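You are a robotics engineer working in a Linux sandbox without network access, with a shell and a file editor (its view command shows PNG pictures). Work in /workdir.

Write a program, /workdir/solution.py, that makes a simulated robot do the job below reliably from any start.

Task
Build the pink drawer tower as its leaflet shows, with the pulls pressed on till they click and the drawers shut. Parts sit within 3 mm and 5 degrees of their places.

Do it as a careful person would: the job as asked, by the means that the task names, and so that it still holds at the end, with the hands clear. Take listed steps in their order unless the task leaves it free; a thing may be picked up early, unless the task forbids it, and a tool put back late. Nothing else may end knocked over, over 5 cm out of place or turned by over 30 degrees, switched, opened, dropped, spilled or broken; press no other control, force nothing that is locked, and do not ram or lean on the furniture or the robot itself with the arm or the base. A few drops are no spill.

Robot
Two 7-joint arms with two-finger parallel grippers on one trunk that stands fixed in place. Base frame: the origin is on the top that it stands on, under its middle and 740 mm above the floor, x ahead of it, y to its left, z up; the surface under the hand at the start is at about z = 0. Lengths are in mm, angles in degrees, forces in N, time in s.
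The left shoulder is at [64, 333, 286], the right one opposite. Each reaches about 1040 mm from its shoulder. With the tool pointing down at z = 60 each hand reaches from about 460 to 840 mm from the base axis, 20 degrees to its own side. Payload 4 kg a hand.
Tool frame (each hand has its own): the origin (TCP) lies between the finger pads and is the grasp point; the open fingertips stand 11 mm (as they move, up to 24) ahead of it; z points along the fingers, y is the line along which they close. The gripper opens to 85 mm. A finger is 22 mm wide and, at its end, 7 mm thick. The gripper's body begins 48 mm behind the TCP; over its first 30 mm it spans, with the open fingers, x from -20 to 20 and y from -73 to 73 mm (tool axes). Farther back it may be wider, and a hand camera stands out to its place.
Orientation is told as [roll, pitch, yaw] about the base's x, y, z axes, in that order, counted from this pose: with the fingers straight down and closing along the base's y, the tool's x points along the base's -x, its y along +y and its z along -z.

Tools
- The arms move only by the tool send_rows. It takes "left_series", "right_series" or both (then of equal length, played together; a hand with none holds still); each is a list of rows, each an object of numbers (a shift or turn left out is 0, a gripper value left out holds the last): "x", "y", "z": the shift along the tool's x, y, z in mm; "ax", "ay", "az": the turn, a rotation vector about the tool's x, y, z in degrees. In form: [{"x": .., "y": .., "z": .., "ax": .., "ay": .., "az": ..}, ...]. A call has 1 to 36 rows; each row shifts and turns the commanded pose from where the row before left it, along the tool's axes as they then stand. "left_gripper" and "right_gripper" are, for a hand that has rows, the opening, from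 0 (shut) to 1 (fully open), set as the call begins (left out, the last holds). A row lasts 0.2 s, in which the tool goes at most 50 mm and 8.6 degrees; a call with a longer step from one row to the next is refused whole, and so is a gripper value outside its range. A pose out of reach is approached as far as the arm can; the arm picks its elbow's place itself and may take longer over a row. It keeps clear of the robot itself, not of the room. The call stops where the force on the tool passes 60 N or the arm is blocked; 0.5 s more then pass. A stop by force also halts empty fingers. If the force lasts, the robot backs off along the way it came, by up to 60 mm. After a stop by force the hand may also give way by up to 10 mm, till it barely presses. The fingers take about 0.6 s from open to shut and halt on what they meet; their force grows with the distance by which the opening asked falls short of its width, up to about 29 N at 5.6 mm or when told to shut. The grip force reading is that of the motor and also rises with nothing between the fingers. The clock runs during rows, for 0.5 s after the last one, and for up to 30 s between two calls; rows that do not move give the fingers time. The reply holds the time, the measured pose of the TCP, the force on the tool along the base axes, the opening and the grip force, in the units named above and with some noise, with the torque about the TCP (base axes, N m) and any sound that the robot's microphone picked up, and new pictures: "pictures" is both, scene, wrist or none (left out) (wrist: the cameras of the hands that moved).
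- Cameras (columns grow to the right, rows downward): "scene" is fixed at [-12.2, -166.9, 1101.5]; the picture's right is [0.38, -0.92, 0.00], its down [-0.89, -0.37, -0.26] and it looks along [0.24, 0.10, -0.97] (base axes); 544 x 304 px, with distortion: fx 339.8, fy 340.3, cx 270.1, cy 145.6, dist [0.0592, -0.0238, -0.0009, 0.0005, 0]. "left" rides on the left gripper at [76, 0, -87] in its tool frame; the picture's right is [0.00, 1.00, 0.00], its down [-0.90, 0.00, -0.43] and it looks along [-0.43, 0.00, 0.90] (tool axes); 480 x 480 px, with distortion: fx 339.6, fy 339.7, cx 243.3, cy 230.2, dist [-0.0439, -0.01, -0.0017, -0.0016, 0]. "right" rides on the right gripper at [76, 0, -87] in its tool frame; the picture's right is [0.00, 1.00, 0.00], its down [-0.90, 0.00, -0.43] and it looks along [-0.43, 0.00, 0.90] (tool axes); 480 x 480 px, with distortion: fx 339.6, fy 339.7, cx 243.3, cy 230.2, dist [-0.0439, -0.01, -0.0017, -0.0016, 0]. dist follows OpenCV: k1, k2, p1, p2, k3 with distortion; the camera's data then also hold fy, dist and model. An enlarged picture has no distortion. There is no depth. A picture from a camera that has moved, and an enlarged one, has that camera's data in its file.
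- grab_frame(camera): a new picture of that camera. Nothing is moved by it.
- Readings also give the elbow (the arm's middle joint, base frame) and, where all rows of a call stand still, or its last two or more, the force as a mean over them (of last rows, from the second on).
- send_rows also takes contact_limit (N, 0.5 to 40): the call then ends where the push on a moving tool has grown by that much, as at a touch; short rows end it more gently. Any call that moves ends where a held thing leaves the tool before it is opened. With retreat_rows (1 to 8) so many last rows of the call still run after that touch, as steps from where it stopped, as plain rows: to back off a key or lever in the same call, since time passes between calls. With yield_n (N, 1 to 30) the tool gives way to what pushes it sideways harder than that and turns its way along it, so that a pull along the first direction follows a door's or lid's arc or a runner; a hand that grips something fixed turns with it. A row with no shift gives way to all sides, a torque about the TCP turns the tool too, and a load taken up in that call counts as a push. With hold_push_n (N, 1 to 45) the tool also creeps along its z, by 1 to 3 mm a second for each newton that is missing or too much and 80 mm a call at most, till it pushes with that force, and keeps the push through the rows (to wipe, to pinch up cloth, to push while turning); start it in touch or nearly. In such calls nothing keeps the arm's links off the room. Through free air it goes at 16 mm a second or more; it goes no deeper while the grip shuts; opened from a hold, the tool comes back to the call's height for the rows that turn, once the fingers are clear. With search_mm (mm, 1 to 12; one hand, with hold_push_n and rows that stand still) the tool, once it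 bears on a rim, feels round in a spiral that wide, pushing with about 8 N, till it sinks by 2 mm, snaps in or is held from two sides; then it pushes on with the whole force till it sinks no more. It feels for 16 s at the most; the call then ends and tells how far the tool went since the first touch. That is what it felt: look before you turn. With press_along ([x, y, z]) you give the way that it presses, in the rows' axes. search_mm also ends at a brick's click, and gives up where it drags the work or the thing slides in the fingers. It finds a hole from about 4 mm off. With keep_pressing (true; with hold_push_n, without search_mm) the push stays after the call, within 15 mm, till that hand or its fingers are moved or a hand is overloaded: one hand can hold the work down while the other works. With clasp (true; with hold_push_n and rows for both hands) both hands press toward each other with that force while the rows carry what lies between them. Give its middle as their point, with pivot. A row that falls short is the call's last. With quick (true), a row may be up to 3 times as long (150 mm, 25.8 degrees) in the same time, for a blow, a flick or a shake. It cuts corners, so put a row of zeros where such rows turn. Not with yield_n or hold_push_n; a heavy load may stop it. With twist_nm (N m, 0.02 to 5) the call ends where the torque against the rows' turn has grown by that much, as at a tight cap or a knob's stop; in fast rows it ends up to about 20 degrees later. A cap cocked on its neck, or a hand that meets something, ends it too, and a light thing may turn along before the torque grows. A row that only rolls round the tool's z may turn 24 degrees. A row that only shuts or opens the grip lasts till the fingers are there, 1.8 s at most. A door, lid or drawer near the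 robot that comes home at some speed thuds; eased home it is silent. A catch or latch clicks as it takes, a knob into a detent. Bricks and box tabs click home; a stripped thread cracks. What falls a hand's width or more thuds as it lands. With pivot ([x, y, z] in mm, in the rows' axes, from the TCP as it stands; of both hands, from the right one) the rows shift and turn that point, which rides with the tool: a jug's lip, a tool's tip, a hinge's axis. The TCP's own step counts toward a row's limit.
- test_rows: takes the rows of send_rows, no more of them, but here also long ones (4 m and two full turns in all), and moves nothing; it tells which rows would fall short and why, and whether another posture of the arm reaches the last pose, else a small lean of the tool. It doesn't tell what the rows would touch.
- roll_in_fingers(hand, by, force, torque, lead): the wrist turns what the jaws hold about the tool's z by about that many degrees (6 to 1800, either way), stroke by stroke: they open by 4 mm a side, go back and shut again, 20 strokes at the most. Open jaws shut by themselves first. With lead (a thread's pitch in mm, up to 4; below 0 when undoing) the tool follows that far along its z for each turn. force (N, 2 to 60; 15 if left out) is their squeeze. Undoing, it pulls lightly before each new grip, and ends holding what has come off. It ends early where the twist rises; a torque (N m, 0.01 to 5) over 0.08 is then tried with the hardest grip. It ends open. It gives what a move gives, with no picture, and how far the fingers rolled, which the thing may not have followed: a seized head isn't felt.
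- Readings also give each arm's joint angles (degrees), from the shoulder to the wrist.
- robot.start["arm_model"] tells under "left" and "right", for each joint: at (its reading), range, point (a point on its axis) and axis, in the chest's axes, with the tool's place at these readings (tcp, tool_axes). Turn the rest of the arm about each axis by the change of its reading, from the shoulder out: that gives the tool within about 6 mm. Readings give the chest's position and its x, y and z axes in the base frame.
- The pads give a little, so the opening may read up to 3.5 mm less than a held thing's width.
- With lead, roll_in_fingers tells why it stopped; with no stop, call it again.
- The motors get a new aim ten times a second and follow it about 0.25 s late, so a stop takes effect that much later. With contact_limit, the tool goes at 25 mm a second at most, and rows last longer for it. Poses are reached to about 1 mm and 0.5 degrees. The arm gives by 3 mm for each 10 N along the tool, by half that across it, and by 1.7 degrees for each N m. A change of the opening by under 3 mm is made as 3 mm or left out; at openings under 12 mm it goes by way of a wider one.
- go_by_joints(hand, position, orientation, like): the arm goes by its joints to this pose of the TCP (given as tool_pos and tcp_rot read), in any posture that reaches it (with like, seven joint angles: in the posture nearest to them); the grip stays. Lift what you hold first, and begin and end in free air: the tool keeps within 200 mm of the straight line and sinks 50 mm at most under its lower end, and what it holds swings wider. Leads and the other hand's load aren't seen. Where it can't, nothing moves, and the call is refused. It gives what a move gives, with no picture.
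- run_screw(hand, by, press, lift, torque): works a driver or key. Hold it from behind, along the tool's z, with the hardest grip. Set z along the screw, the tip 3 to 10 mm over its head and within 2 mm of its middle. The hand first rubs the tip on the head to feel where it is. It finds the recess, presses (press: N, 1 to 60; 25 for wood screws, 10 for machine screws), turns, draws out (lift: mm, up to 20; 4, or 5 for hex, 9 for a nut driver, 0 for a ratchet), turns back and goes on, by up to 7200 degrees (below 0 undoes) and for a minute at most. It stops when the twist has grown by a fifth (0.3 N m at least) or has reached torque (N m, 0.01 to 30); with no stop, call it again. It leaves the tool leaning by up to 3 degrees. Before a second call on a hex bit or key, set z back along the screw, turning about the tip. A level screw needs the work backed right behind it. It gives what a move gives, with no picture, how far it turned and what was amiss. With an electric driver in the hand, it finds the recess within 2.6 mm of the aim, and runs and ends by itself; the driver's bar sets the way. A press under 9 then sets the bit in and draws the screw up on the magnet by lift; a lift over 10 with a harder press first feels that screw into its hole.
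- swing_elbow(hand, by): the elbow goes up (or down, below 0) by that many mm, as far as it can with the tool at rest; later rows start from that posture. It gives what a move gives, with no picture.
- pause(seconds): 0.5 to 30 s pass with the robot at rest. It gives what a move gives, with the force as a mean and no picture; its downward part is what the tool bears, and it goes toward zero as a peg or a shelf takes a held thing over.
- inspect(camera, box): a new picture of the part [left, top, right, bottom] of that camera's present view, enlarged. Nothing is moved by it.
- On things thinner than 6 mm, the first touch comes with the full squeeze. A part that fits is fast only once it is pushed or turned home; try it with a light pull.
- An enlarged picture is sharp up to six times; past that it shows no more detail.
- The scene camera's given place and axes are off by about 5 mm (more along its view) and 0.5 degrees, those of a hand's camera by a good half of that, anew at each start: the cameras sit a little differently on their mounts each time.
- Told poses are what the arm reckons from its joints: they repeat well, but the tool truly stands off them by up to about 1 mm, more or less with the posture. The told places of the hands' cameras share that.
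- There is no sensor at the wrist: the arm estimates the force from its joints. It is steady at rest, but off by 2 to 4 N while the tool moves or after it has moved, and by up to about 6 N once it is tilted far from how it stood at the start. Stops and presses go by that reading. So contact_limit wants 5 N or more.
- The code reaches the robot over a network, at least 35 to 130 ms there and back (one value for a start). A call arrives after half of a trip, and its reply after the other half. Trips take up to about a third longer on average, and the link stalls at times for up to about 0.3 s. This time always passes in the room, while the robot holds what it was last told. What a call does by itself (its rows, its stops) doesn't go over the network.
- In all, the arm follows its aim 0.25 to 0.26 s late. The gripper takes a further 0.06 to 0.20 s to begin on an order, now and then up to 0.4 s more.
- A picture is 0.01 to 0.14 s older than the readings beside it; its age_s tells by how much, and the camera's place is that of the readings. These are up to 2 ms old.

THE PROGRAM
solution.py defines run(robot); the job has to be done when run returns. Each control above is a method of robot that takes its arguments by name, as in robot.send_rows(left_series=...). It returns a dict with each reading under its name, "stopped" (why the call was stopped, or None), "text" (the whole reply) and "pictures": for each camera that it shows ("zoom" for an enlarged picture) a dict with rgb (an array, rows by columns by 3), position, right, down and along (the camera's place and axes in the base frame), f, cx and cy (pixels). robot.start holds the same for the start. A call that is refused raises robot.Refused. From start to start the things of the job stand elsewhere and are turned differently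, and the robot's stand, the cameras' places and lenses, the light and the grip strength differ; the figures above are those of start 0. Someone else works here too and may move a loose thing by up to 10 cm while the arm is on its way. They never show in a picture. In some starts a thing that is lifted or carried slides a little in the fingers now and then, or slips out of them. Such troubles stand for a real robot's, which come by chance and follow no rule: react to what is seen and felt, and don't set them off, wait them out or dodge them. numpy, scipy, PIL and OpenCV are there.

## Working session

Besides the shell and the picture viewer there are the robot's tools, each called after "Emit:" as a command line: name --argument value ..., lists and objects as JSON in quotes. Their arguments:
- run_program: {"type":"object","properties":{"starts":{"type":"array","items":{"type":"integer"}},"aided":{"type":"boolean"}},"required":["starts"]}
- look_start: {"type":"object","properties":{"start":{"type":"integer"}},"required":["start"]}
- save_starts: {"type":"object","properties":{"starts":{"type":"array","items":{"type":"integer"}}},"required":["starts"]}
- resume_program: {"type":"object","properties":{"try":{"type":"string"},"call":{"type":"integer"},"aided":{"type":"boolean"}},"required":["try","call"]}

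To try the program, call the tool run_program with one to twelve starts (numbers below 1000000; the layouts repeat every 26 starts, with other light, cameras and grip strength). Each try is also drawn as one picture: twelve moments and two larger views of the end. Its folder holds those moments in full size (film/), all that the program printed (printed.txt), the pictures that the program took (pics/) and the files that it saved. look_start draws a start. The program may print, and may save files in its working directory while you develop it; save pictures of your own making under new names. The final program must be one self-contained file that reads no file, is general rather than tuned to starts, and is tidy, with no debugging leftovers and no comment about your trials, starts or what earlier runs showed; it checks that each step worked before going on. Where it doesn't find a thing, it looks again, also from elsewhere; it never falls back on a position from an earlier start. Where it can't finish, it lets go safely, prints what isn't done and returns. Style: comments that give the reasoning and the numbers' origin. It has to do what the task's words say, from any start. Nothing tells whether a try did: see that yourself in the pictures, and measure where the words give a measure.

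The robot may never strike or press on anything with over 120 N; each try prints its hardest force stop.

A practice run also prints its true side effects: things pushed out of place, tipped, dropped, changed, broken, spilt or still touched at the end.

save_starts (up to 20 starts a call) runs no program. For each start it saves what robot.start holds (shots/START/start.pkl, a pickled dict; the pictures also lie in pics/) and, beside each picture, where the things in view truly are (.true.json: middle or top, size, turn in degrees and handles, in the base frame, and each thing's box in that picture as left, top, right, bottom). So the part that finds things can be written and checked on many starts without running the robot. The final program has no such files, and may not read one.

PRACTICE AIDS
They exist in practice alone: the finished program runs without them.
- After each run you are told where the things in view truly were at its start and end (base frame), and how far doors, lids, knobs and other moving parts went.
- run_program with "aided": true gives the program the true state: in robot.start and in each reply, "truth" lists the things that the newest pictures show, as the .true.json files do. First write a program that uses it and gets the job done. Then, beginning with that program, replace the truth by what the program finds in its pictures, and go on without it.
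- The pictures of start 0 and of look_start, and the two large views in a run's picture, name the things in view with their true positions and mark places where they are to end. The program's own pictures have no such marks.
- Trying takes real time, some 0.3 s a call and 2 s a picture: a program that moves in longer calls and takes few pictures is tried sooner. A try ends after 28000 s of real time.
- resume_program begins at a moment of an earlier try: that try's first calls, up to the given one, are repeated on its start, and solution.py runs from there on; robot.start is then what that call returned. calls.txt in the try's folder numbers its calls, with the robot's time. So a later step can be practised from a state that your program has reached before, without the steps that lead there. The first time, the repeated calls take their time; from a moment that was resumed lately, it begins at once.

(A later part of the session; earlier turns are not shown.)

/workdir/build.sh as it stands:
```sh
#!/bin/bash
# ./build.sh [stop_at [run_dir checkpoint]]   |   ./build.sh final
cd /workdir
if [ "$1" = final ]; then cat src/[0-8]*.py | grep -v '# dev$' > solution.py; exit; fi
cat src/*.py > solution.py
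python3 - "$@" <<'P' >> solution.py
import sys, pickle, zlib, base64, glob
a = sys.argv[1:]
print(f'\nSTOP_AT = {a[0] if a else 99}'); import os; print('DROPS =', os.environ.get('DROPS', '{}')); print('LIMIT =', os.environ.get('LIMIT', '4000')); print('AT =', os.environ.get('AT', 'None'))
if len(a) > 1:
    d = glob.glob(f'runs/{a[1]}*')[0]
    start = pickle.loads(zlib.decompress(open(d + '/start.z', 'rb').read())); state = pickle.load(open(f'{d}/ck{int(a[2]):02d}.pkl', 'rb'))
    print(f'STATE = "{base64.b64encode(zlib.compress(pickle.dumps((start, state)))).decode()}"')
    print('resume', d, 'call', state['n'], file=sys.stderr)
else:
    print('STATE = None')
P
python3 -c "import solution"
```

```bash
cd /workdir && cat src/70_hands.py src/80_job.py
```

```text
# ------------------------------------------------------------------ taking and putting

TOUCH = 8.0  # N; the force reading wanders by up to 4 N while the arm moves

# A part that has come down to this height over its seat is well within its guides, and a pull's stem is in its hole.
GUIDED = dict(wall=3, drawer=6, pull=6, divider=12, shelf=4, top=4, cup=5)

# Where to try when a part lands beside its guides, whose chamfers take up about a millimetre. Each miss is measured,
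# so the second try has the same aim.
PECKS = [(0, 0), (0, 0), (1.4, 0), (-1.4, 0), (0, 1.4), (0, -1.4), (1.7, 1.7), (-1.7, -1.7), (1.7, -1.7), (-1.7, 1.7)]


class Hands:
    """All that is done by touching."""

    def __init__(self, watch):
        self.watch, self.pilot, self.world, self.rig = watch, watch.pilot, watch.world, watch.world.rig

    def take(self, plan):
        arm, part, planned = plan.arm, plan.part, plan.part.pose
        self.watch.examine(part, arm, planned @ plan.grip)
        change = six_of(inv(planned) @ part.pose)
        if norm(change[:3]) > 6 or norm(change[3:]) > 10:
            raise Setback(f'the {part.kind} lies otherwise than planned for')
        tool = part.pose @ plan.grip
        near = drawn_back(tool)
        above = self.pilot.above(arm, near, 0)
        self.pilot.go(arm, above, tool)
        arm.send([arm.aim] * 2, opening_for(plan.width))
        arm.settle(above, 0.6, 0.5)
        play = arm.aim @ inv(above)
        if arm.send([play @ near, play @ tool], contact_limit=TOUCH) and arm.pose[2, 3] > tool[2, 3] + 2:
            raise Setback(f'the fingers met something over the {part.kind}')
        if part.top - part.bottom < 6:  # so flat a thing is only caught with the fingertips on the table
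            arm.slide(-5 * Z, 2, contact_limit=TOUCH - 2)
        else:
            arm.settle(tool, 0.7, 0.6)
        arm.fingers(0)
        # The opening reads up to 3.5 mm too little, and a pull that is taken askew may turn to a narrower side.
        least = 8 if part.kind == 'pull' else max(plan.width - 4, 0.4 * plan.width)
        if not least < arm.opening < plan.width + (1 if plan.seat.host else 2.5):
            arm.fingers(opening_for(plan.width))
            raise Setback(f'the fingers missed the {part.kind} or have it askew')
        # The fingers have centred the part between them.
        off = apply(inv(arm.pose), tool[:3, 3])
        arm.held, arm.width, arm.grasp = part, plan.width, shift(y=-off[1]) @ inv(arm.pose) @ part.pose
        if arm.slide(16 * Z, 4) or arm.line(self.pilot.above(arm, arm.aim, 10)):
            raise Setback(f'the {part.kind} does not come free')

    def release(self, arm):
        arm.let_go()
        arm.fingers(opening_for(arm.width))
        near = drawn_back(arm.aim)
        arm.send([near, self.pilot.above(arm, near, 0)])

    def lower(self, arm, goal, hover, under=8.0):
        """Lowers the held part from `hover` mm over a pose till it touches."""
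        if arm.settle(shift(z=hover) @ goal @ inv(arm.grasp)):
            arm.slide(-(hover + under) * Z, 3, contact_limit=TOUCH)
        log('    lowered', np.round(six_of(inv(goal) @ arm.pose @ arm.grasp), 2))  # dev

    def lay(self, arm, seat):
        """Lays the held part down on the table, and looks how it has come to rest."""
        part, tool = arm.held, seat.goal @ inv(arm.grasp)
        self.pilot.go(arm, self.pilot.above(arm, tool, 20), tool)
        grasp = self.watch.in_hand(arm)
        arm.grasp = arm.grasp if grasp is None else grasp
        arm.line(shift(z=10) @ seat.goal @ inv(arm.grasp), 12, contact_limit=TOUCH)
        self.lower(arm, seat.goal, 10, 10)
        self.release(arm)
        part.lost = not self.watch.study(part)

    def landing(self, arm, seat):
        """By how much a part that has been lowered misses its seat. The arm's reading is the finer measure,
        but a part that lands on one corner turns in the pads at less force than the arm can feel."""
        felt, grasp = seat.miss(arm.pose @ arm.grasp), self.watch.in_hand(arm)
        if grasp is None or seat.miss(arm.pose @ grasp)[2] < -3.5:  # it can't have sunk into the tower
            return felt
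        arm.grasp, seen = grasp, seat.miss(arm.pose @ grasp)
        return seen if norm(seen - felt) > 2.5 else felt

    def put(self, arm, seat, pecks):
        """Sets the held part into its seat in the tower."""
        kind, hover = arm.held.kind, seat.entry + 3
        self.watch.sight(arm, seat)
        # On the way down a pull has to clear the drawer's rim, and a drawer the stop behind it.
        out = shift(y=-6.0 * (kind == 'drawer'))
        tool = shift(z=hover) @ seat.goal @ out @ shift(y=-2.5 * (kind == 'pull')) @ inv(arm.grasp)
        self.pilot.go(arm, self.pilot.above(arm, tool, 12), shift(z=-hover) @ tool)
        if arm.line(tool, 6, contact_limit=TOUCH):
            raise Setback(f'something is in the way of the {kind}')
        self.rig.heard = ''
        for x, y in pecks:
            goal = seat.goal @ out @ shift(x, y)
            arm.line(shift(z=hover) @ goal @ inv(arm.grasp))
            self.lower(arm, goal, hover)
            miss = self.landing(arm, seat)
            if not -6 < miss[2] < hover - 1 or norm(miss[3:]) > 6:
                raise Setback(f'the {kind} has turned in the fingers, or does not rest where it should')
            if miss[2] < GUIDED[kind] and (norm(miss[3:]) < 3 or kind == 'divider'):
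                break
            self.watch.realign(arm, seat)
            arm.slide((hover - miss[2]) * Z)
        else:
            raise Setback(f'the {kind} does not go in')
        if kind == 'drawer':
            arm.slide(0.7 * Z)
            arm.slide((0.5 - seat.miss(arm.pose @ arm.grasp)[1]) * seat.goal[:3, 1], 2, contact_limit=TOUCH)
        self.release(arm)

    def fingertip(self, tips, way):
        """Takes a hand with shut fingers to the best of the poses `tips`, from which it is to push by `way`."""
        tools = np.array(tips) @ shift(z=-tip_ahead(0))
        terrain = self.world.terrain(tools[0, :3, 3], 360, 1.0)
        fit = terrain.headroom(tools, finger_points(0), 1) > 1
        fit &= np.minimum(*(terrain.headroom(shift(*at) @ tools, WRIST_POINTS, 8) for at in (0 * way, way))) > 6
        choices = [(cost + norm(rotvec(inv(arm.aim) @ tool)) / 400 + (arm in self.pilot.parked), arm, tool)
                   for arm in self.rig.arms for cost, tool in zip(reach_cost(self.world, arm, tools)[fit], tools[fit])
                   if cost < np.inf]
        if not choices:
            raise Setback('no finger can get there')
        return min(choices, key=lambda choice: choice[0])[1:]

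    def press(self, pull, seat):
        """Presses a pull home with the flat ends of the shut fingers. In a pinch it would tip the drawer forward,
        for its lug stands out over the edge; under a flat end it can't tip without rising."""
        spot = seat.goal @ shift(0, -8, pull.shape.bounds[1, 2] + 10)
        arm, tool = self.fingertip([spot @ tool_at(yaw, 0) for yaw in (90, -90)], -10 * Z)
        self.pilot.go(arm, self.pilot.above(arm, tool), tool)
        arm.fingers(0)
        arm.line(tool, 12)
        arm.settle(tool)
        arm.slide(-13 * Z, 3, contact_limit=TOUCH)
        while 'snap' not in self.rig.heard and arm.reading('force')[2] < 30 and arm.aim[2, 3] > tool[2, 3] - 25:
            if arm.slide(-2 * Z):
                break
        log('    pressed', np.round((arm.pose - tool)[:3, 3], 1), self.rig.heard)  # dev
        arm.line(self.pilot.above(arm, tool))

    def push(self, spot, by):
        """Pushes on a `spot`, along that pose's y, with the edge of the shut fingers' end. They start 6 mm before it."""
        tips = [spot @ shift(y=-6 - 7.5 * abs(np.sin(np.radians(yaw)))) @ tool_at(90 + yaw, -lean) @ shift(11) @ turn(Z, side)
                for lean in (12, 22, 35, 50) for yaw in (0, -35, 35) for side in (0, 180)]
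        way = (6 + by) * spot[:3, 1]
        arm, tool = self.fingertip(tips, way)
        self.pilot.go(arm, self.pilot.above(arm, tool), tool)
        arm.fingers(0)
        if not arm.line(tool, 12, contact_limit=TOUCH):
            arm.settle(tool)
            arm.slide(way, 2, contact_limit=TOUCH)
            arm.line(tool, 6)
        arm.line(self.pilot.above(arm, tool))


# ------------------------------------------------------------------ the job

# The leaflet's steps after the base.
STEPS = ['wall', 'wall', 'drawer', 'pull', 'divider', 'shelf'] * 2 + ['wall', 'wall', 'drawer', 'pull', 'divider', 'top', 'cup']


class Job:
    TRIES = 20

    def __init__(self, robot):
        self.rig = Rig(robot)
        self.world = World(self.rig)
        self.pilot = Pilot(self.world)
        self.scout = Scout(self.pilot)
        self.watch = Watch(self.scout)
        self.hands = Hands(self.watch)
        self.tried = [[] for _ in STEPS]  # the plans for each step, one entry for each go

    def seats(self, step):
        """The seat of a step's part, once for each way round in which it fits."""
        tower, kind = self.world.tower, STEPS[step]
        floor = 9 + 42 * (step // 6)  # the base is 9 mm thick, a wall 34 mm high and a shelf 8 mm thick
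        host = [p for p in tower if p.kind == 'drawer'][-1] if kind in ('pull', 'divider') else tower[0]
        place, entry, turns = dict(
            wall=(shift(PEG_X * (2 * (step % 2) - 1), 0, floor), 7, (0, 180)),
            drawer=(shift(0, -1, floor), 34, [0]),
            pull=(shift(0, -60, 14), 8.5, [0]),
            divider=(shift(0, 0, 4), 26, (0, 180)),
            shelf=(shift(0, 0, floor + 34), 15, [0]),
            top=(shift(0, 0, floor + 34), 15, [0]),
            cup=(shift(0, 22, floor - 3), 11, range(0, 360, 60)))[kind]
        return [Seat(place @ turn(Z, yaw), host, entry, step) for yaw in turns]

    @staticmethod
    def stops(spot, rests):
        return [Seat(flat(*spot, 0, yaw) @ rest) for rest in rests for yaw in range(0, 360, 60)]

    def ways(self, part, seats, shunned):
        """Plans for a part, or None, by ever more roundabout ways: straight to its seat, by way of a stop,
        with a poor grip and a stop at which it is set upright, or just into the open as it lies."""
        world, kind = self.world, part.kind
        yield plan_move(world, part, grips_of(kind), seats, (), shunned)
        spots = list(itertools.islice(world.free_spots(part), 3))
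        for spot in spots[:2]:
            yield plan_move(world, part, grips_of(kind), seats, self.stops(spot, STOPS[kind]), shunned)
        rests = STOPS[kind] + [lying(kind, turn(*way)) for way in HALFWAYS.get(kind, [])]
        if part.lies(ALL_RESTS):
            rests.append(as_it_lies(part))
        for spot in spots:
            yield plan_move(world, part, grips_of(kind, makeshift=True), seats, self.stops(spot, rests), shunned)
        grips = Grips.of(rough_grips(part)) if kind == 'pull' else grips_of(kind, makeshift=True)
        for spot in spots:
            yield plan_move(world, part, grips, self.stops(spot, [as_it_lies(part)]), (), shunned)

    def best_plan(self, parts, seats, shunned):
        """The cheapest plan for any of the parts, or None. Roundabout ways take long to plan, so a fair plan ends the search."""
        best, ways = None, [self.ways(part, seats, shunned) for part in parts]
        for effort in range(9):
            for plan in filter(None, (next(way, None) for way in ways)):
                best = plan if best is None or plan.cost < best.cost else best
                if best.cost < 2:
                    return best
            if best and (best.cost < 5 or effort):
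                return best
        return None

    def choose(self, kind, seats, shunned):
        """A plan for one of the loose parts of a kind. One that has fallen may lie in the way, or against the tower,
        so it goes first; those before the tower's front go next, to make room there."""
        world, base = self.world, self.world.tower[0]

        def at_tower(part):
            return np.all(abs(apply(inv(base.pose) @ part.pose, part.shape.hull)[:, :2]) < (56, 80), axis=1).any()

        parts = sorted((p for p in world.loose if p.kind == kind), key=lambda p: norm(p.middle - apply(base.pose, [0, -70, 0])))
        urgent = [p for p in parts if not p.lies(RESTS) or at_tower(p)]
        for cells, group in itertools.product(range(4), (urgent, [p for p in parts if p not in urgent])):
            with world.relief.shaved(group, cells):
                plan = self.best_plan(group, seats, shunned)
            if plan:
                return plan
        for part in parts:  # it may have been seen wrongly
            part.lost = not self.watch.study(part)
        raise Setback(f'no {kind} can be brought to its place')

    def recover(self):
        """Gets the hands into free air, finds again what is lost and looks the tower over."""
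        world = self.world
        for arm in self.rig.arms:
            self.pilot.rise(arm)
        near = [arm for arm in self.rig.arms if norm((arm.aim - world.tower[0].pose)[:2, 3]) < 130]
        if world.tower[0].lost:
            self.watch.refind_tower()
        self.find_lost()
        if near:
            self.watch.audit(near[0])

    def find_lost(self):
        for part in self.world.parts:
            if part.lost and not any(self.watch.refind(part) for _ in range(2)):
                raise Impasse(f'a {part.kind} is nowhere to be seen')

    def persist(self, action, *arguments):
        """Does something over again till it works."""
        for tries in range(self.TRIES):
            try:
                if tries:
                    self.recover()
                return action(*arguments)
            except Setback as setback:
                log('SETBACK', setback)  # dev
                reason = setback
        raise Impasse(reason)

    def lay_aside(self, arm):
        """Lays the held part down in a way in which it rests, or else as it is turned now."""
        world, part, grip = self.world, arm.held, inv(arm.grasp)
        part.pose = arm.pose @ arm.grasp
        spots = list(itertools.islice(world.free_spots(part), 4))
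        for rests in (STOPS[part.kind], [as_it_lies(part)]):
            stops = [stop for spot in spots for stop in self.stops(spot, rests)]
            tools = np.array([stop.goal @ grip for stop in stops]).reshape(-1, 4, 4)
            costs = reach_cost(world, arm, tools) + (lean_of(tools) / 35) ** 2
            for k in np.argsort(costs)[:12]:
                terrain = world.terrain(tools[k, :3, 3], 330, 1.0)
                wrist = terrain.headroom(tools[k], WRIST_POINTS, 8)
                fingers = terrain.headroom(tools[k], finger_points(arm.width), 4)
                if costs[k] < 5 and wrist > 6 and fingers > -4:
                    with contextlib.suppress(NoWay):
                        return self.hands.lay(arm, stops[k])
        raise Setback(f'there is no room to lay the {part.kind} down')

    def open_steps(self):
        return sorted(set(range(len(STEPS))) - {part.seat.step for part in self.world.tower[1:]})

    def install(self):
        """Builds in the part of the first step that is open. One that is still in the hand gets up to three goes at its seat."""
        hands, step = self.hands, self.open_steps()[0]
        tried, seats = self.tried[step], self.seats(step)
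        plan = tried[-1] if tried else None
        if plan and plan.seat.host and plan.arm.held is plan.part and sum(p is plan for p in tried) < 3:
            tried.append(plan)
        else:
            plan = None
            for arm in self.rig.arms:
                if arm.held:
                    self.lay_aside(arm)
        while not (plan and plan.seat.host):
            if len(tried) > 2 * self.TRIES or any(p.lost for p in self.world.parts):
                raise Setback(f'the {STEPS[step]} does not stay as it is laid down')
            plan = self.choose(STEPS[step], seats, tried)
            log('PLAN', plan.part.kind, np.round(plan.part.middle), plan.arm.name, 'width', plan.width, 'cost', round(plan.cost, 2), 'leans',  # dev
                round(lean_of(plan.part.pose @ plan.grip)), round(lean_of(plan.seat.goal @ plan.grip)), '' if plan.seat.host else f'STOP at {np.round(six_of(plan.seat.goal))}')  # dev
            tried.append(plan)
            hands.take(plan)
            mishap(self, plan)  # dev
            if plan.seat.host is None:
                hands.lay(plan.arm, plan.seat)
        hands.put(plan.arm, plan.seat, PECKS[:4 * sum(p is plan for p in tried) - 2])
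        if plan.part.kind == 'pull' and 'snap' not in self.rig.heard:
            hands.press(plan.part, plan.seat)
        self.watch.check(plan.arm, plan.part, plan.seat)
        self.world.tower[1:] = sorted(self.world.tower[1:] + [plan.part], key=lambda part: part.seat.step)
        if plan.part.kind == 'divider':  # the last look at this storey from above
            self.watch.audit(plan.arm)

    def shut(self, level, look):
        """Sees to it that a drawer is in as far as it goes. One that rides on the stop is first pushed off it from behind."""
        drawer, pull = ([p for p in self.world.tower if p.kind == kind][level] for kind in ('drawer', 'pull'))
        for _ in range(5):
            if look:
                self.watch.face(drawer)
            miss = drawer.seat.miss(drawer.pose)
            out, tilt = -miss[1], miss[3]
            log('    drawer', level, 'is out by', round(out, 2), 'tilt', round(tilt, 1))  # dev
            if tilt > 3:
                self.hands.push(drawer.pose @ flat(0, 54, 15, 180), 5)
            elif out > (2.3 if look else 1.5):  # from the front the measure is a millimetre less sure than from above
                self.hands.push(pull.pose @ shift(0, pull.shape.bounds[0, 1], 5), out + 0.7)
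            else:
                return
            look = True
        raise Setback('a drawer does not shut')

    def prepare(self):
        """Finds the kit. The base, on which all else depends, and the small pulls get a close look."""
        world = self.world
        self.scout.survey()
        hands = np.mean([arm.chain.shoulder * [0, 1, 0] + 400 * X for arm in self.rig.arms], axis=0)
        while self.scout.missing():  # the search for a lost part also finds one that has fallen over
            kind = self.scout.missing()[0]
            part = Part(kind, shift(*hands) @ RESTS[kind][0])
            part.lost = True
            world.parts.append(part)
            self.find_lost()
            world.relief.clear_under(part)
        world.tower = [p for p in world.parts if p.kind == 'base']
        for part in [p for p in world.parts if p.kind in ('base', 'pull')]:
            self.persist(self.watch.study, part)

    def build(self):
        """Follows the leaflet. A knock may take a wall off and so open a step again, but not without end."""
        for _ in range(2 * len(STEPS)):
            checkpoint(self)  # dev
            if not self.open_steps():
                break
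            step = self.open_steps()[0]
            if STEPS[step] in ('divider', 'shelf', 'top'):
                self.persist(self.shut, step // 6, False)
            self.persist(self.install)
        else:
            raise Impasse('the tower keeps coming apart')
        for level in range(3):
            self.persist(self.shut, level, True)

    def undone(self):
        steps = self.open_steps() if self.world.tower else range(len(STEPS))
        return [f'{STEPS[step]} (step {step + 1})' for step in steps] + ['shutting the drawers']

    def retire(self):
        """Lays down what is still held, on the spot if nowhere else, and parks the hands high over the table."""
        for arm in self.rig.arms:
            for _ in range(3):
                with contextlib.suppress(Setback):
                    self.pilot.rise(arm)
                    if arm.held:
                        self.lay_aside(arm)
            with contextlib.suppress(Setback):
                if arm.held:
                    arm.slide(-arm.aim[2, 3] * Z, 5, contact_limit=TOUCH)
                    self.hands.release(arm)
        for arm in sorted(self.rig.arms, key=lambda arm: arm not in self.pilot.parked):
            with contextlib.suppress(Setback):
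                self.pilot.make_way(arm, [arm.aim])


def run(robot):
    job = Job(robot)
    try:
        job.prepare()
        job.build()
        print('The tower is built: all parts were seen in their seats, and the drawers are shut.')
    except (Impasse, Setback, robot.Refused) as trouble:
        print(f'Given up, for {trouble}. Not done: {", ".join(job.undone())}.')
    job.retire()
```

```bash
cd /workdir && W=600 ./sm 035_start172 | tail -40; ./build.sh
```

```text
17: drawer 2 is out by 0.43 tilt 0.0 <the divider does not stay as it is laid down> NOTE stray 0.68 0.0 [ 481. -243. 5. 83. -43. -41.] se.58 an.49 NOTE any 81 64 [-0.02 0.99 -0.11 3.67] 0.0 NOTE cut -3.0 divider R w25.0 c8.52 STOP se.56 <the fingers missed the divider or have it askew> divider R w25.0 c8.89 STOP se.65 <the divider lies otherwise than planned for> divider R w25.0 c11.9 STOP se.58 <the fingers missed the divider or have it askew> divider L w25.0 c9.26 STOP se.42 se.37(f007) an.50 NOTE any 24 57 [ 0.18 -0.98 0.06 6.71] 0.0 NOTE cut -2.4 <the divider lies otherwise than planned fo
18:
```

```bash
cd /workdir && W=4000 ./sm 035_start172 | tail -3 | sed 's/ divider \([RL]\)/\n divider \1/g' | cut -c1-330
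```

```text
17: drawer 2 is out by 0.43 tilt 0.0 <the divider does not stay as it is laid down> NOTE stray 0.68 0.0 [ 481. -243. 5. 83. -43. -41.] se.58 an.49 NOTE any 81 64 [-0.02 0.99 -0.11 3.67] 0.0 NOTE cut -3.0
 divider R w25.0 c8.52 STOP se.56 <the fingers missed the divider or have it askew>
 divider R w25.0 c8.89 STOP se.65 <the divider lies otherwise than planned for>
 divider R w25.0 c11.9 STOP se.58 <the fingers missed the divider or have it askew>
 divider L w25.0 c9.26 STOP se.42 se.37(f007) an.50 NOTE any 24 57 [ 0.18 -0.98 0.06 6.71] 0.0 NOTE cut -2.4 <the divider lies otherwise than planned for>
 divider L w25.0 c8.58 STOP se.46 se.57 an.57 NOTE any 73 75 [ 0.1 -0.99 0.06 4.45] 0.0 NOTE cut -2.7 <the fingers missed the divider or have it askew>
 divider R w25.0 c9.66 STOP se.52 <the divider lies otherwise than planned for>
 divider R w25.0 c7.76 STOP se.57 <the fingers missed the divider or have it askew>
 divider L w25.0 c7.91 STOP se.50 <the fingers missed the divider or have it askew>
 divider R w25.0 c9.54 STOP se.56 <the fingers missed the divider or have it askew>
 divider R w25.0 c9.26 STOP se.59 <the fingers missed the divider or have it askew>
 divider L w25.0 c9.41 STOP se.48 se.67 NOTE cut -2.45 <no way for the left arm>
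 divider L w25.0 c19.17 STOP se.57 ha.76 v-1 se.61 NOTE cut -3.1
 divider L w69.0 c11.22 STOP se.66 ha.76 SLID[1,1,0,0,3,0] v-0 se.69
 divider L w3.0 c0.19 se.73 ha.72 to.63 TM[2.0,-0.5,0.6,0.3] ho.58 v-1 ha.80 to.65 ho.69 ch.75 ok to.60 ch.65 ok to.55 ch.00(f036) CK[-3.0,-3.0,-0.0,-0.0,0.0,-0.0] to.68 TM[-1.6,0.1,0.2,-0.2] ch.66 ok
18:
```

Emit:
run_program --starts '[177,179,182,183,184,185]'

```text
start 177: the program ran to its end; ended at 1505 s after 721 calls; force stops 0; side effects: none; picture: runs/036_start177/film.png
truly, at the start (base frame, mm): tower base middle [296.0, -73.0, 9.0], turned 6.0 degrees; side wall middle [222.0, 79.0, 33.0], turned -114.0 degrees; side wall middle [238.0, 116.0, 33.0], turned -114.0 degrees; tower drawer middle [313.0, -194.0, 15.0], turned 87.0 degrees; drawer divider middle [411.0, -324.0, 17.0], turned -90.0 degrees; tower shelf middle [455.0, 58.0, 9.0], turned -98.0 degrees; side wall middle [254.0, 153.0, 33.0], turned -114.0 degrees; side wall middle [270.0, 189.0, 33.0], turned -114.0 degrees; tower drawer middle [289.0, -305.0, 15.0], turned -90.0 degrees; drawer divider middle [455.0, -324.0, 17.0], turned -90.0 degrees; tower shelf middle [496.0, 310.0, 9.0], turned 138.0 degrees; side wall middle [287.0, 226.0, 33.0], turned -114.0 degrees; side wall middle [303.0, 262.0, 33.0], turned -114.0 degrees; tower drawer middle [454.0, -195.0, 15.0], turned -90.0 degrees; drawer divider middle [499.0, -324.0, 17.0], turned -90.0 degrees; tower top middle [435.0, -77.0, 8.0], turned 4.0 degrees
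truly, at the end (base frame, mm): tower base middle [297.0, -71.0, 9.0], turned 6.0 degrees; side wall middle [252.0, -76.0, 34.0], turned -174.0 degrees; side wall middle [342.0, -66.0, 34.0], turned -174.0 degrees; tower drawer middle [297.0, -79.0, 24.0], turned 6.0 degrees; tower shelf middle [297.0, -71.0, 52.0], turned 6.0 degrees; side wall middle [252.0, -75.0, 76.0], turned -174.0 degrees; side wall middle [342.0, -66.0, 76.0], turned -174.0 degrees; tower drawer middle [298.0, -77.0, 108.0], turned 6.0 degrees; tower shelf middle [297.0, -70.0, 94.0], turned 6.0 degrees; side wall middle [252.0, -75.0, 118.0], turned -174.0 degrees; side wall middle [342.0, -66.0, 118.0], turned -174.0 degrees; tower drawer middle [297.0, -78.0, 66.0], turned 6.0 degrees; tower top middle [297.0, -71.0, 135.0], turned 6.0 degrees; brush cup middle [295.0, -48.0, 156.0], turned 126.0 degrees; drawer pull middle [303.0, -138.0, 25.0], turned 6.0 degrees; drawer pull middle [304.0, -137.0, 67.0], turned 6.0 degrees

start 179: the program ran to its end; ended at 2761 s after 1132 calls; force stops 0; side effects: none; picture: runs/036_start179/film.png
truly, at the start (base frame, mm): tower base middle [297.0, -28.0, 9.0], turned -167.0 degrees; side wall middle [233.0, 96.0, 33.0], turned -108.0 degrees; side wall middle [245.0, 134.0, 33.0], turned -108.0 degrees; tower drawer middle [239.0, -178.0, 15.0], turned -82.0 degrees; drawer divider middle [423.0, -340.0, 17.0], turned -87.0 degrees; tower shelf middle [460.0, 114.0, 9.0], turned -77.0 degrees; side wall middle [258.0, 172.0, 33.0], turned -108.0 degrees; side wall middle [270.0, 210.0, 33.0], turned -108.0 degrees; tower drawer middle [200.0, -296.0, 15.0], turned 97.0 degrees; drawer divider middle [467.0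, -338.0, 17.0], turned -87.0 degrees; tower shelf middle [480.0, 312.0, 9.0], turned 131.0 degrees; side wall middle [282.0, 248.0, 33.0], turned -108.0 degrees; side wall middle [294.0, 286.0, 33.0], turned -108.0 degrees; tower drawer middle [451.0, -181.0, 15.0], turned -106.0 degrees; drawer divider middle [511.0, -336.0, 17.0], turned -87.0 degrees; tower top middle [473.0, -48.0, 8.0], turned -97.0 degrees
truly, at the end (base frame, mm): tower base middle [297.0, -31.0, 9.0], turned -167.0 degrees; side wall middle [341.0, -21.0, 34.0], turned 13.0 degrees; side wall middle [253.0, -41.0, 34.0], turned 12.0 degrees; tower shelf middle [297.0, -31.0, 52.0], turned -167.0 degrees; side wall middle [253.0, -41.0, 76.0], turned 13.0 degrees; side wall middle [341.0, -21.0, 76.0], turned 12.0 degrees; tower drawer middle [296.0, -24.0, 108.0], turned -168.0 degrees; tower shelf middle [297.0, -31.0, 94.0], turned -167.0 degrees; side wall middle [341.0, -21.0, 118.0], turned 13.0 degrees; side wall middle [253.0, -40.0, 118.0], turned 13.0 degrees; tower drawer middle [296.0, -24.0, 66.0], turned -167.0 degrees; tower top middle [297.0, -30.0, 135.0], turned -167.0 degrees; brush cup middle [302.0, -52.0, 156.0], turned -42.0 degrees; drawer pull middle [283.0, 34.0, 25.0], turned -167.0 degrees; drawer pull middle [283.0, 34.0, 109.0], turned -169.0 degrees; drawer pull middle [283.0, 34.0, 67.0], turned -164.0 degrees

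start 182: the program ran to its end; ended at 1746 s after 804 calls; force stops 0; side effects: none; picture: runs/036_start182/film.png
truly, at the start (base frame, mm): tower base middle [326.0, -59.0, 9.0], turned -95.0 degrees; side wall middle [182.0, -14.0, 33.0], turned -86.0 degrees; side wall middle [179.0, 26.0, 33.0], turned -86.0 degrees; tower drawer middle [182.0, -145.0, 15.0], turned 13.0 degrees; drawer divider middle [403.0, -327.0, 17.0], turned -95.0 degrees; tower shelf middle [421.0, 88.0, 9.0], turned -90.0 degrees; side wall middle [177.0, 66.0, 33.0], turned -86.0 degrees; side wall middle [174.0, 106.0, 33.0], turned -86.0 degrees; tower drawer middle [212.0, -293.0, 15.0], turned -73.0 degrees; drawer divider middle [447.0, -331.0, 17.0], turned -95.0 degrees; tower shelf middle [463.0, 267.0, 9.0], turned 41.0 degrees; side wall middle [172.0, 146.0, 33.0], turned -86.0 degrees; side wall middle [169.0, 186.0, 33.0], turned -86.0 degrees; tower drawer middle [453.0, -192.0, 15.0], turned -5.0 degrees; drawer divider middle [491.0, -335.0, 17.0], turned -95.0 degrees; tower top middle [471.0, -38.0, 8.0], turned -88.0 degrees
truly, at the end (base frame, mm): tower base middle [326.0, -59.0, 9.0], turned -94.0 degrees; side wall middle [329.0, -14.0, 34.0], turned 86.0 degrees; side wall middle [323.0, -104.0, 34.0], turned 86.0 degrees; tower drawer middle [319.0, -58.0, 24.0], turned -93.0 degrees; tower shelf middle [326.0, -59.0, 52.0], turned -94.0 degrees; side wall middle [329.0, -14.0, 76.0], turned 86.0 degrees; side wall middle [323.0, -104.0, 76.0], turned 86.0 degrees; tower drawer middle [319.0, -58.0, 108.0], turned -94.0 degrees; tower shelf middle [326.0, -59.0, 94.0], turned -94.0 degrees; side wall middle [329.0, -14.0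, 118.0], turned -94.0 degrees; side wall middle [323.0, -104.0, 118.0], turned 86.0 degrees; tower drawer middle [319.0, -58.0, 66.0], turned -94.0 degrees; tower top middle [325.0, -59.0, 135.0], turned -94.0 degrees; brush cup middle [348.0, -60.0, 156.0], turned 161.0 degrees; drawer pull middle [260.0, -55.0, 25.0], turned -94.0 degrees; drawer pull middle [260.0, -54.0, 67.0], turned -94.0 degrees

start 183: the program ran to its end; ended at 1267 s after 614 calls; force stops 0; side effects: dt pull2 is still touched; picture: runs/036_start183/film.png
truly, at the start (base frame, mm): tower base middle [220.0, -59.0, 9.0], turned 142.0 degrees; side wall middle [206.0, 65.0, 33.0], turned -101.0 degrees; side wall middle [214.0, 104.0, 33.0], turned -101.0 degrees; tower drawer middle [267.0, -190.0, 15.0], turned -89.0 degrees; drawer divider middle [395.0, -318.0, 17.0], turned -88.0 degrees; tower shelf middle [443.0, 85.0, 9.0], turned -101.0 degrees; side wall middle [221.0, 144.0, 33.0], turned -101.0 degrees; side wall middle [229.0, 183.0, 33.0], turned -101.0 degrees; tower drawer middle [235.0, -295.0, 15.0], turned 100.0 degrees; drawer divider middle [439.0, -316.0, 17.0], turned -88.0 degrees; tower shelf middle [480.0, 279.0, 9.0], turned -93.0 degrees; side wall middle [237.0, 222.0, 33.0], turned -101.0 degrees; side wall middle [244.0, 261.0, 33.0], turned -101.0 degrees; tower drawer middle [467.0, -203.0, 15.0], turned -81.0 degrees; drawer divider middle [483.0, -315.0, 17.0], turned -88.0 degrees; tower top middle [406.0, -50.0, 8.0], turned -99.0 degrees
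truly, at the end (base frame, mm): tower drawer middle [224.0, -54.0, 24.0], turned 142.0 degrees; tower shelf middle [219.0, -60.0, 52.0], turned 142.0 degrees; side wall middle [255.0, -87.0, 76.0], turned -38.0 degrees; tower drawer middle [222.0, -54.0, 108.0], turned 142.0 degrees; tower shelf middle [219.0, -60.0, 94.0], turned 142.0 degrees; side wall middle [254.0, -87.0, 118.0], turned 142.0 degrees; side wall middle [183.0, -32.0, 118.0], turned -38.0 degrees; tower drawer middle [223.0, -55.0, 66.0], turned 142.0 degrees; drawer divider middle [481.0, -315.0, 17.0], turned -88.0 degrees; tower top middle [406.0, -50.0, 8.0], turned -99.0 degrees; brush cup middle [213.0, -422.0, 24.0], turned 84.0 degrees; drawer pull middle [260.0, -8.0, 67.0], turned 142.0 degrees; drawer pull middle [624.0, -361.0, 36.0], turned 69.0 degrees; slotted board middle [438.0, -342.0, 6.0], turned -88.0 degrees; toner bottle middle [465.0, -525.0, 35.0], turned -90.0 degrees; tower leaflet middle [646.0, -86.0, 133.0], turned -90.0 degrees
Traceback (most recent call last):
  File "solution.py", line 2951, in run
    job.build()
    ~~~~~~~~~^^
  File "solution.py", line 2798, in build
    self.persist(self.install)
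    ~~~~~~~~~~~~^^^^^^^^^^^^^^
  File "solution.py", line 2701, in persist
    raise Impasse(reason)
<run_path>.Impasse: there is no room to lay the pull down

start 184: the program ran to its end; ended at 1561 s after 756 calls; force stops 0; side effects: none; picture: runs/036_start184/film.png
truly, at the start (base frame, mm): tower base middle [285.0, -65.0, 9.0], turned -149.0 degrees; side wall middle [304.0, 53.0, 33.0], turned -82.0 degrees; side wall middle [299.0, 92.0, 33.0], turned -82.0 degrees; tower drawer middle [289.0, -199.0, 15.0], turned -90.0 degrees; drawer divider middle [411.0, -324.0, 17.0], turned -90.0 degrees; tower shelf middle [469.0, 104.0, 9.0], turned 89.0 degrees; side wall middle [294.0, 132.0, 33.0], turned -82.0 degrees; side wall middle [288.0, 172.0, 33.0], turned -82.0 degrees; tower drawer middle [305.0, -297.0, 15.0], turned -89.0 degrees; drawer divider middle [455.0, -324.0, 17.0], turned -90.0 degrees; tower shelf middle [531.0, 272.0, 9.0], turned -98.0 degrees; side wall middle [283.0, 211.0, 33.0], turned -82.0 degrees; side wall middle [278.0, 251.0, 33.0], turned -82.0 degrees; tower drawer middle [440.0, -186.0, 15.0], turned -164.0 degrees; drawer divider middle [499.0, -324.0, 17.0], turned -90.0 degrees; tower top middle [463.0, -36.0, 8.0], turned -100.0 degrees
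truly, at the end (base frame, mm): tower base middle [286.0, -65.0, 9.0], turned -150.0 degrees; side wall middle [325.0, -43.0, 34.0], turned 30.0 degrees; side wall middle [248.0, -88.0, 34.0], turned 30.0 degrees; tower drawer middle [283.0, -59.0, 24.0], turned -150.0 degrees; tower shelf middle [287.0, -66.0, 52.0], turned -150.0 degrees; side wall middle [326.0, -43.0, 76.0], turned 31.0 degrees; side wall middle [248.0, -89.0, 76.0], turned 30.0 degrees; tower drawer middle [283.0, -60.0, 108.0], turned -150.0 degrees; tower shelf middle [287.0, -66.0, 94.0], turned -149.0 degrees; side wall middle [325.0, -43.0, 118.0], turned 30.0 degrees; side wall middle [248.0, -88.0, 118.0], turned 30.0 degrees; tower drawer middle [284.0, -59.0, 66.0], turned -149.0 degrees; tower top middle [286.0, -65.0, 135.0], turned -150.0 degrees; brush cup middle [298.0, -85.0, 156.0], turned 71.0 degrees; drawer pull middle [253.0, -8.0, 109.0], turned -149.0 degrees

start 185: the program ran to its end; ended at 1473 s after 728 calls; force stops 0; side effects: none; picture: runs/036_start185/film.png
truly, at the start (base frame, mm): tower base middle [309.0, -84.0, 9.0], turned -176.0 degrees; side wall middle [207.0, 31.0, 33.0], turned -108.0 degrees; side wall middle [219.0, 70.0, 33.0], turned -108.0 degrees; tower drawer middle [298.0, -220.0, 15.0], turned -88.0 degrees; drawer divider middle [373.0, -329.0, 17.0], turned -87.0 degrees; tower shelf middle [422.0, 122.0, 9.0], turned 86.0 degrees; side wall middle [231.0, 108.0, 33.0], turned -108.0 degrees; side wall middle [243.0, 146.0, 33.0], turned -108.0 degrees; tower drawer middle [196.0, -323.0, 15.0], turned 81.0 degrees; drawer divider middle [417.0, -327.0, 17.0], turned -87.0 degrees; tower shelf middle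 [571.0, 256.0, 9.0], turned -146.0 degrees; side wall middle [256.0, 184.0, 33.0], turned -108.0 degrees; side wall middle [268.0, 222.0, 33.0], turned -108.0 degrees; tower drawer middle [443.0, -182.0, 15.0], turned -92.0 degrees; drawer divider middle [461.0, -324.0, 17.0], turned -87.0 degrees; tower top middle [448.0, -67.0, 8.0], turned 93.0 degrees
truly, at the end (base frame, mm): tower base middle [310.0, -84.0, 9.0], turned -176.0 degrees; side wall middle [355.0, -81.0, 34.0], turned 4.0 degrees; side wall middle [265.0, -88.0, 34.0], turned 4.0 degrees; tower drawer middle [310.0, -78.0, 24.0], turned -176.0 degrees; tower shelf middle [310.0, -85.0, 52.0], turned -176.0 degrees; side wall middle [355.0, -81.0, 76.0], turned 4.0 degrees; side wall middle [265.0, -88.0, 76.0], turned 4.0 degrees; tower drawer middle [309.0, -77.0, 108.0], turned -176.0 degrees; tower shelf middle [310.0, -85.0, 94.0], turned -176.0 degrees; side wall middle [355.0, -81.0, 118.0], turned 4.0 degrees; side wall middle [265.0, -87.0, 118.0], turned 4.0 degrees; tower drawer middle [310.0, -78.0, 66.0], turned -176.0 degrees; tower top middle [310.0, -84.0, 135.0], turned -176.0 degrees; brush cup middle [311.0, -106.0, 156.0], turned 155.0 degrees; drawer pull middle [305.0, -18.0, 109.0], turned -176.0 degrees; drawer pull middle [306.0, -19.0, 67.0], turned -175.0 degrees
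```

```bash
cd /workdir && W=900 ./ov 036
```

```text
== 036_start177 [1359  1505] NOTE done
18: drawer 2 is out by 0.05 tilt 0.0 top R w69.6 c0.24 se.74 !stopped in row 5 (right hand): the held thing left the tool; the comma! <the top slipped out of the fingers> !stopped in row 2 (right hand): the held thing left the tool; the comma! <the right arm was stopped: stopped in row 2 (right h> NOTE stray 0.66 0.0 [ 436. -105. 1. -1. 0. 3.] se.73 an.73 NOTE any 658 658 [-0. -0. 1. 1.38] 0.0 top R w18.4 c0.0 se.74 ha.67 to.67 v1 ha.64 ch.71 ok
== 036_start179 [2331  2761] NOTE done
3: drawer L w2.8 c0.15 se.69 ha.57 to.67 TM[1.5,0.1,1.6,0.1] v33 ha.59 re.58 NOTE realign [-0.7 0.1 -0. 0. 0. -0.1] 0.58 192 v0 ha.63 to.63 ch.59 ok
6: drawer 0 is out by 1.16 tilt -0.0 shelf R w26.5 c0.24 se.59 !stopped in row 16 (right hand): the held thing left the tool; the comm! <the shelf slipped out of the fingers> NOTE stray 0.57 0.0 [ 280. -55. 48. -10. -11. -152.] se.48 an.48 NOTE any 347 347 [ 0.19 0.1 0.98 49.19] 0.0 to.55 ch.60 ok to.56 ch.47 ok shelf R w26.5 c0.36 se.52 ha.56 to.61 v1 ha.58 ch.60 ok
7: wall R w12 c0.17 se.67 !stopped in row 13 (right hand): the held thing left the tool; the comm! <the wall slipped out of the fingers> NOTE stray 0.65 0.0 [324. 85. 8. 40. 52. -78.] se.55 an.55 NOTE any 236 236 [0.85 0.09 0.53 9.72] 0.0 wall R w6 c8.01 STOP se.52 ha.67 v0 se.58 an.59 NOTE any 196 203 [ 0. -0.01 1. 6.09] 0.0 wall R w12 c0.17 se.61 ha.59 to.58 TM[-1.6,-0.6,0.3,-0.0] v-0 ha.55 to.58 ch.60 ok
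16: pull L w26.0 c2.55 se.65 !stopped in row 15 (left hand): the held thing left the tool; the comma! "heard: thud" <the pull slipped out of the fingers> NOTE stray 0.66 0.0 [ 326. -100. 10. 102. -143. -7.] se.57 an.58 NOTE any 53 54 [ 0.03 -0.05 -1. 10.79] 0.0 to.59 TM[-2.2,0.9,-0.4,-0.1] ch.60 CK[1.4,0.1,0.2,0.5,-2.6,0.2] to.52 TM[-0.8,-6.6,0.2,-0.1] ch.57 ok pull L w21.0 c16.5 STOP se.53 !stopped in row 20 (left hand): the held thing left the tool; the comma! <the pull slipped out of the fingers> NOTE stray 0.55 0.0 [ 455. 132. 10. -37. -176. 1.] se.63 an.64 NOTE any 76 81 [ 0.1 -0. -1. 11.4] 0.0 pull L w26.0 c11.53 STOP se.56 <the fingers missed the pull or have it askew> to.59 TM[1.9,5.0,0.9,0.1] ch.62 ok to.59 ch.61 CK[-3.4,0.1,0.1,0.0,1.7,-0.1] to.61 TM[1.0,2.7,1.6,0.2] ch.70 ok pull L w26.0 c11.94 STOP se.00(f143) se.00(f144) an.00(f145) NOTE any -50 0 [ -0.42 -0.4 -0.81 168.5 ] 
19: cup L w42 c0.2 se.50 !stopped in row 4 (left hand): the held thing left the tool; the comman! <the cup slipped out of the fingers> NOTE stray 0.59 0.0 [ 330. -323. 16. 46. 116. 125.] se.72 an.67 NOTE any 161 159 [ 0.11 0.99 0.01 20.27] 0.0 cup L w42 c3.36 se.59 <the cup lies otherwise than planned for> cup R w42 c5.75 se.64 <the cup lies otherwise than planned for> cup R w42 c3.47 se.60 ha.78 to.59 v10 ha.73 re.68 NOTE realign [-0.6 0.3 0.4 -0. -0. -0.1] 0.68 294 v-0 ha.74 to.61 ch.46 ok
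== 036_start182 [1592  1746] NOTE done
13: wall R w12 c0.17 se.62 !stopped in row 8 (right hand): the held thing left the tool; the comma! "heard: thud" <the wall slipped out of the fingers> NOTE stray 0.55 0.0 [313. 82. 1. 3. 3. 54.] se.60 an.60 NOTE any 244 243 [0.01 0. 1. 0.2 ] 0.0 wall R w12 c0.02 se.67 ha.59 SLID[0,0,4,0,1,0] to.60 v6 ha.52 SLID[0,0,6,0,0,0] to.47 ch.54 CK[1.8,-0.1,0.0,-0.5,-3.9,-0.3]
16: pull R w26.0 c10.65 STOP se.48 se.76 !stopped in row 32 (right hand): the held thing left the tool; the comm! "heard: thud" <the pull slipped out of the fingers> NOTE stray 0.64 0.0 [ 423. -209. 8. -63. -162. 14.] se.61 an.62 NOTE any 75 78 [ 0.01 -0.02 -1. 10.09] 0.0 pull R w26.0 c13.74 STOP se.51 ha.60 v0 se.60 pull R w26.0 c11.61 STOP se.55 ha.57 v0 se.61 pull L w26.0 c5.38 STOP se.60 ha.61 SLID[-1,1,1,0,-4,0] v-1 se.75 pull R w26.0 c1.69 se.46 se.72 ha.67 to.61 ho.50 "heard: snap" v2 ha.48 to.60 ho.60 ch.82 ok
== 036_start183 
3: drawer L w2.8 c0.15 se.72 ha.56 to.67 TM[-0.1,1.9,1.0,-0.2] v33 ha.49 re.58 NOTE realign [ 0.5 -1.1 0. 0. -0. 0.1] 0.58 271 v-0 ha.56 to.65 ch.70 ok
16: pull R w26.0 c3.96 se.52 <no way for the right arm> pull R w26.0 c5.41 se.52 <no way for the right arm> pull R w26.0 c6.91 se.49 <no way for the right arm> pull R w26.0 c8.4 se.51 <no way for the right arm> pull R w26.0 c9.91 se.48 se.68 <no way for the right arm> <no way for the right arm> <no way for the right arm> <there is no room to lay the pull down> <there is no room to lay the pull down> <there is no room to lay the pull down> <there is no room to lay the pull down> <there is no room to lay the pull down> <there is no room to lay the pull down> <there is no room to lay the pull down> <there is no room to lay the pull down> <there is no room to lay the pull down> <there is no room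 to lay the pull down> <there is no room to lay the pull down> <there is no room to lay the pull down> <there is no room to lay the pull down>
== 036_start184 [1384  1561] NOTE done
== 036_start185 [1317  1473] NOTE done
19: cup R w42 c0.11 se.51 <the fingers met something over the cup> cup R w42 c0.11 se.00(f142) se.00(f143) an.00(f144) NOTE any -103 0 [ 0.09 -0.83 -0.56 224.05] 0.0 <a cup is not where it was> NOTE stray 0.56 0.0 [ 550. -325. -5. 3. 1. 30.] se.74 an.74 NOTE any 199 200 [-0. 0.01 1. 1.16] 0.0 cup R w42 c0.36 se.52 <the cup lies otherwise than planned for> cup R w42 c0.93 se.59 ha.61 to.67 v-1 ha.53 to.57 ch.46 ok
```

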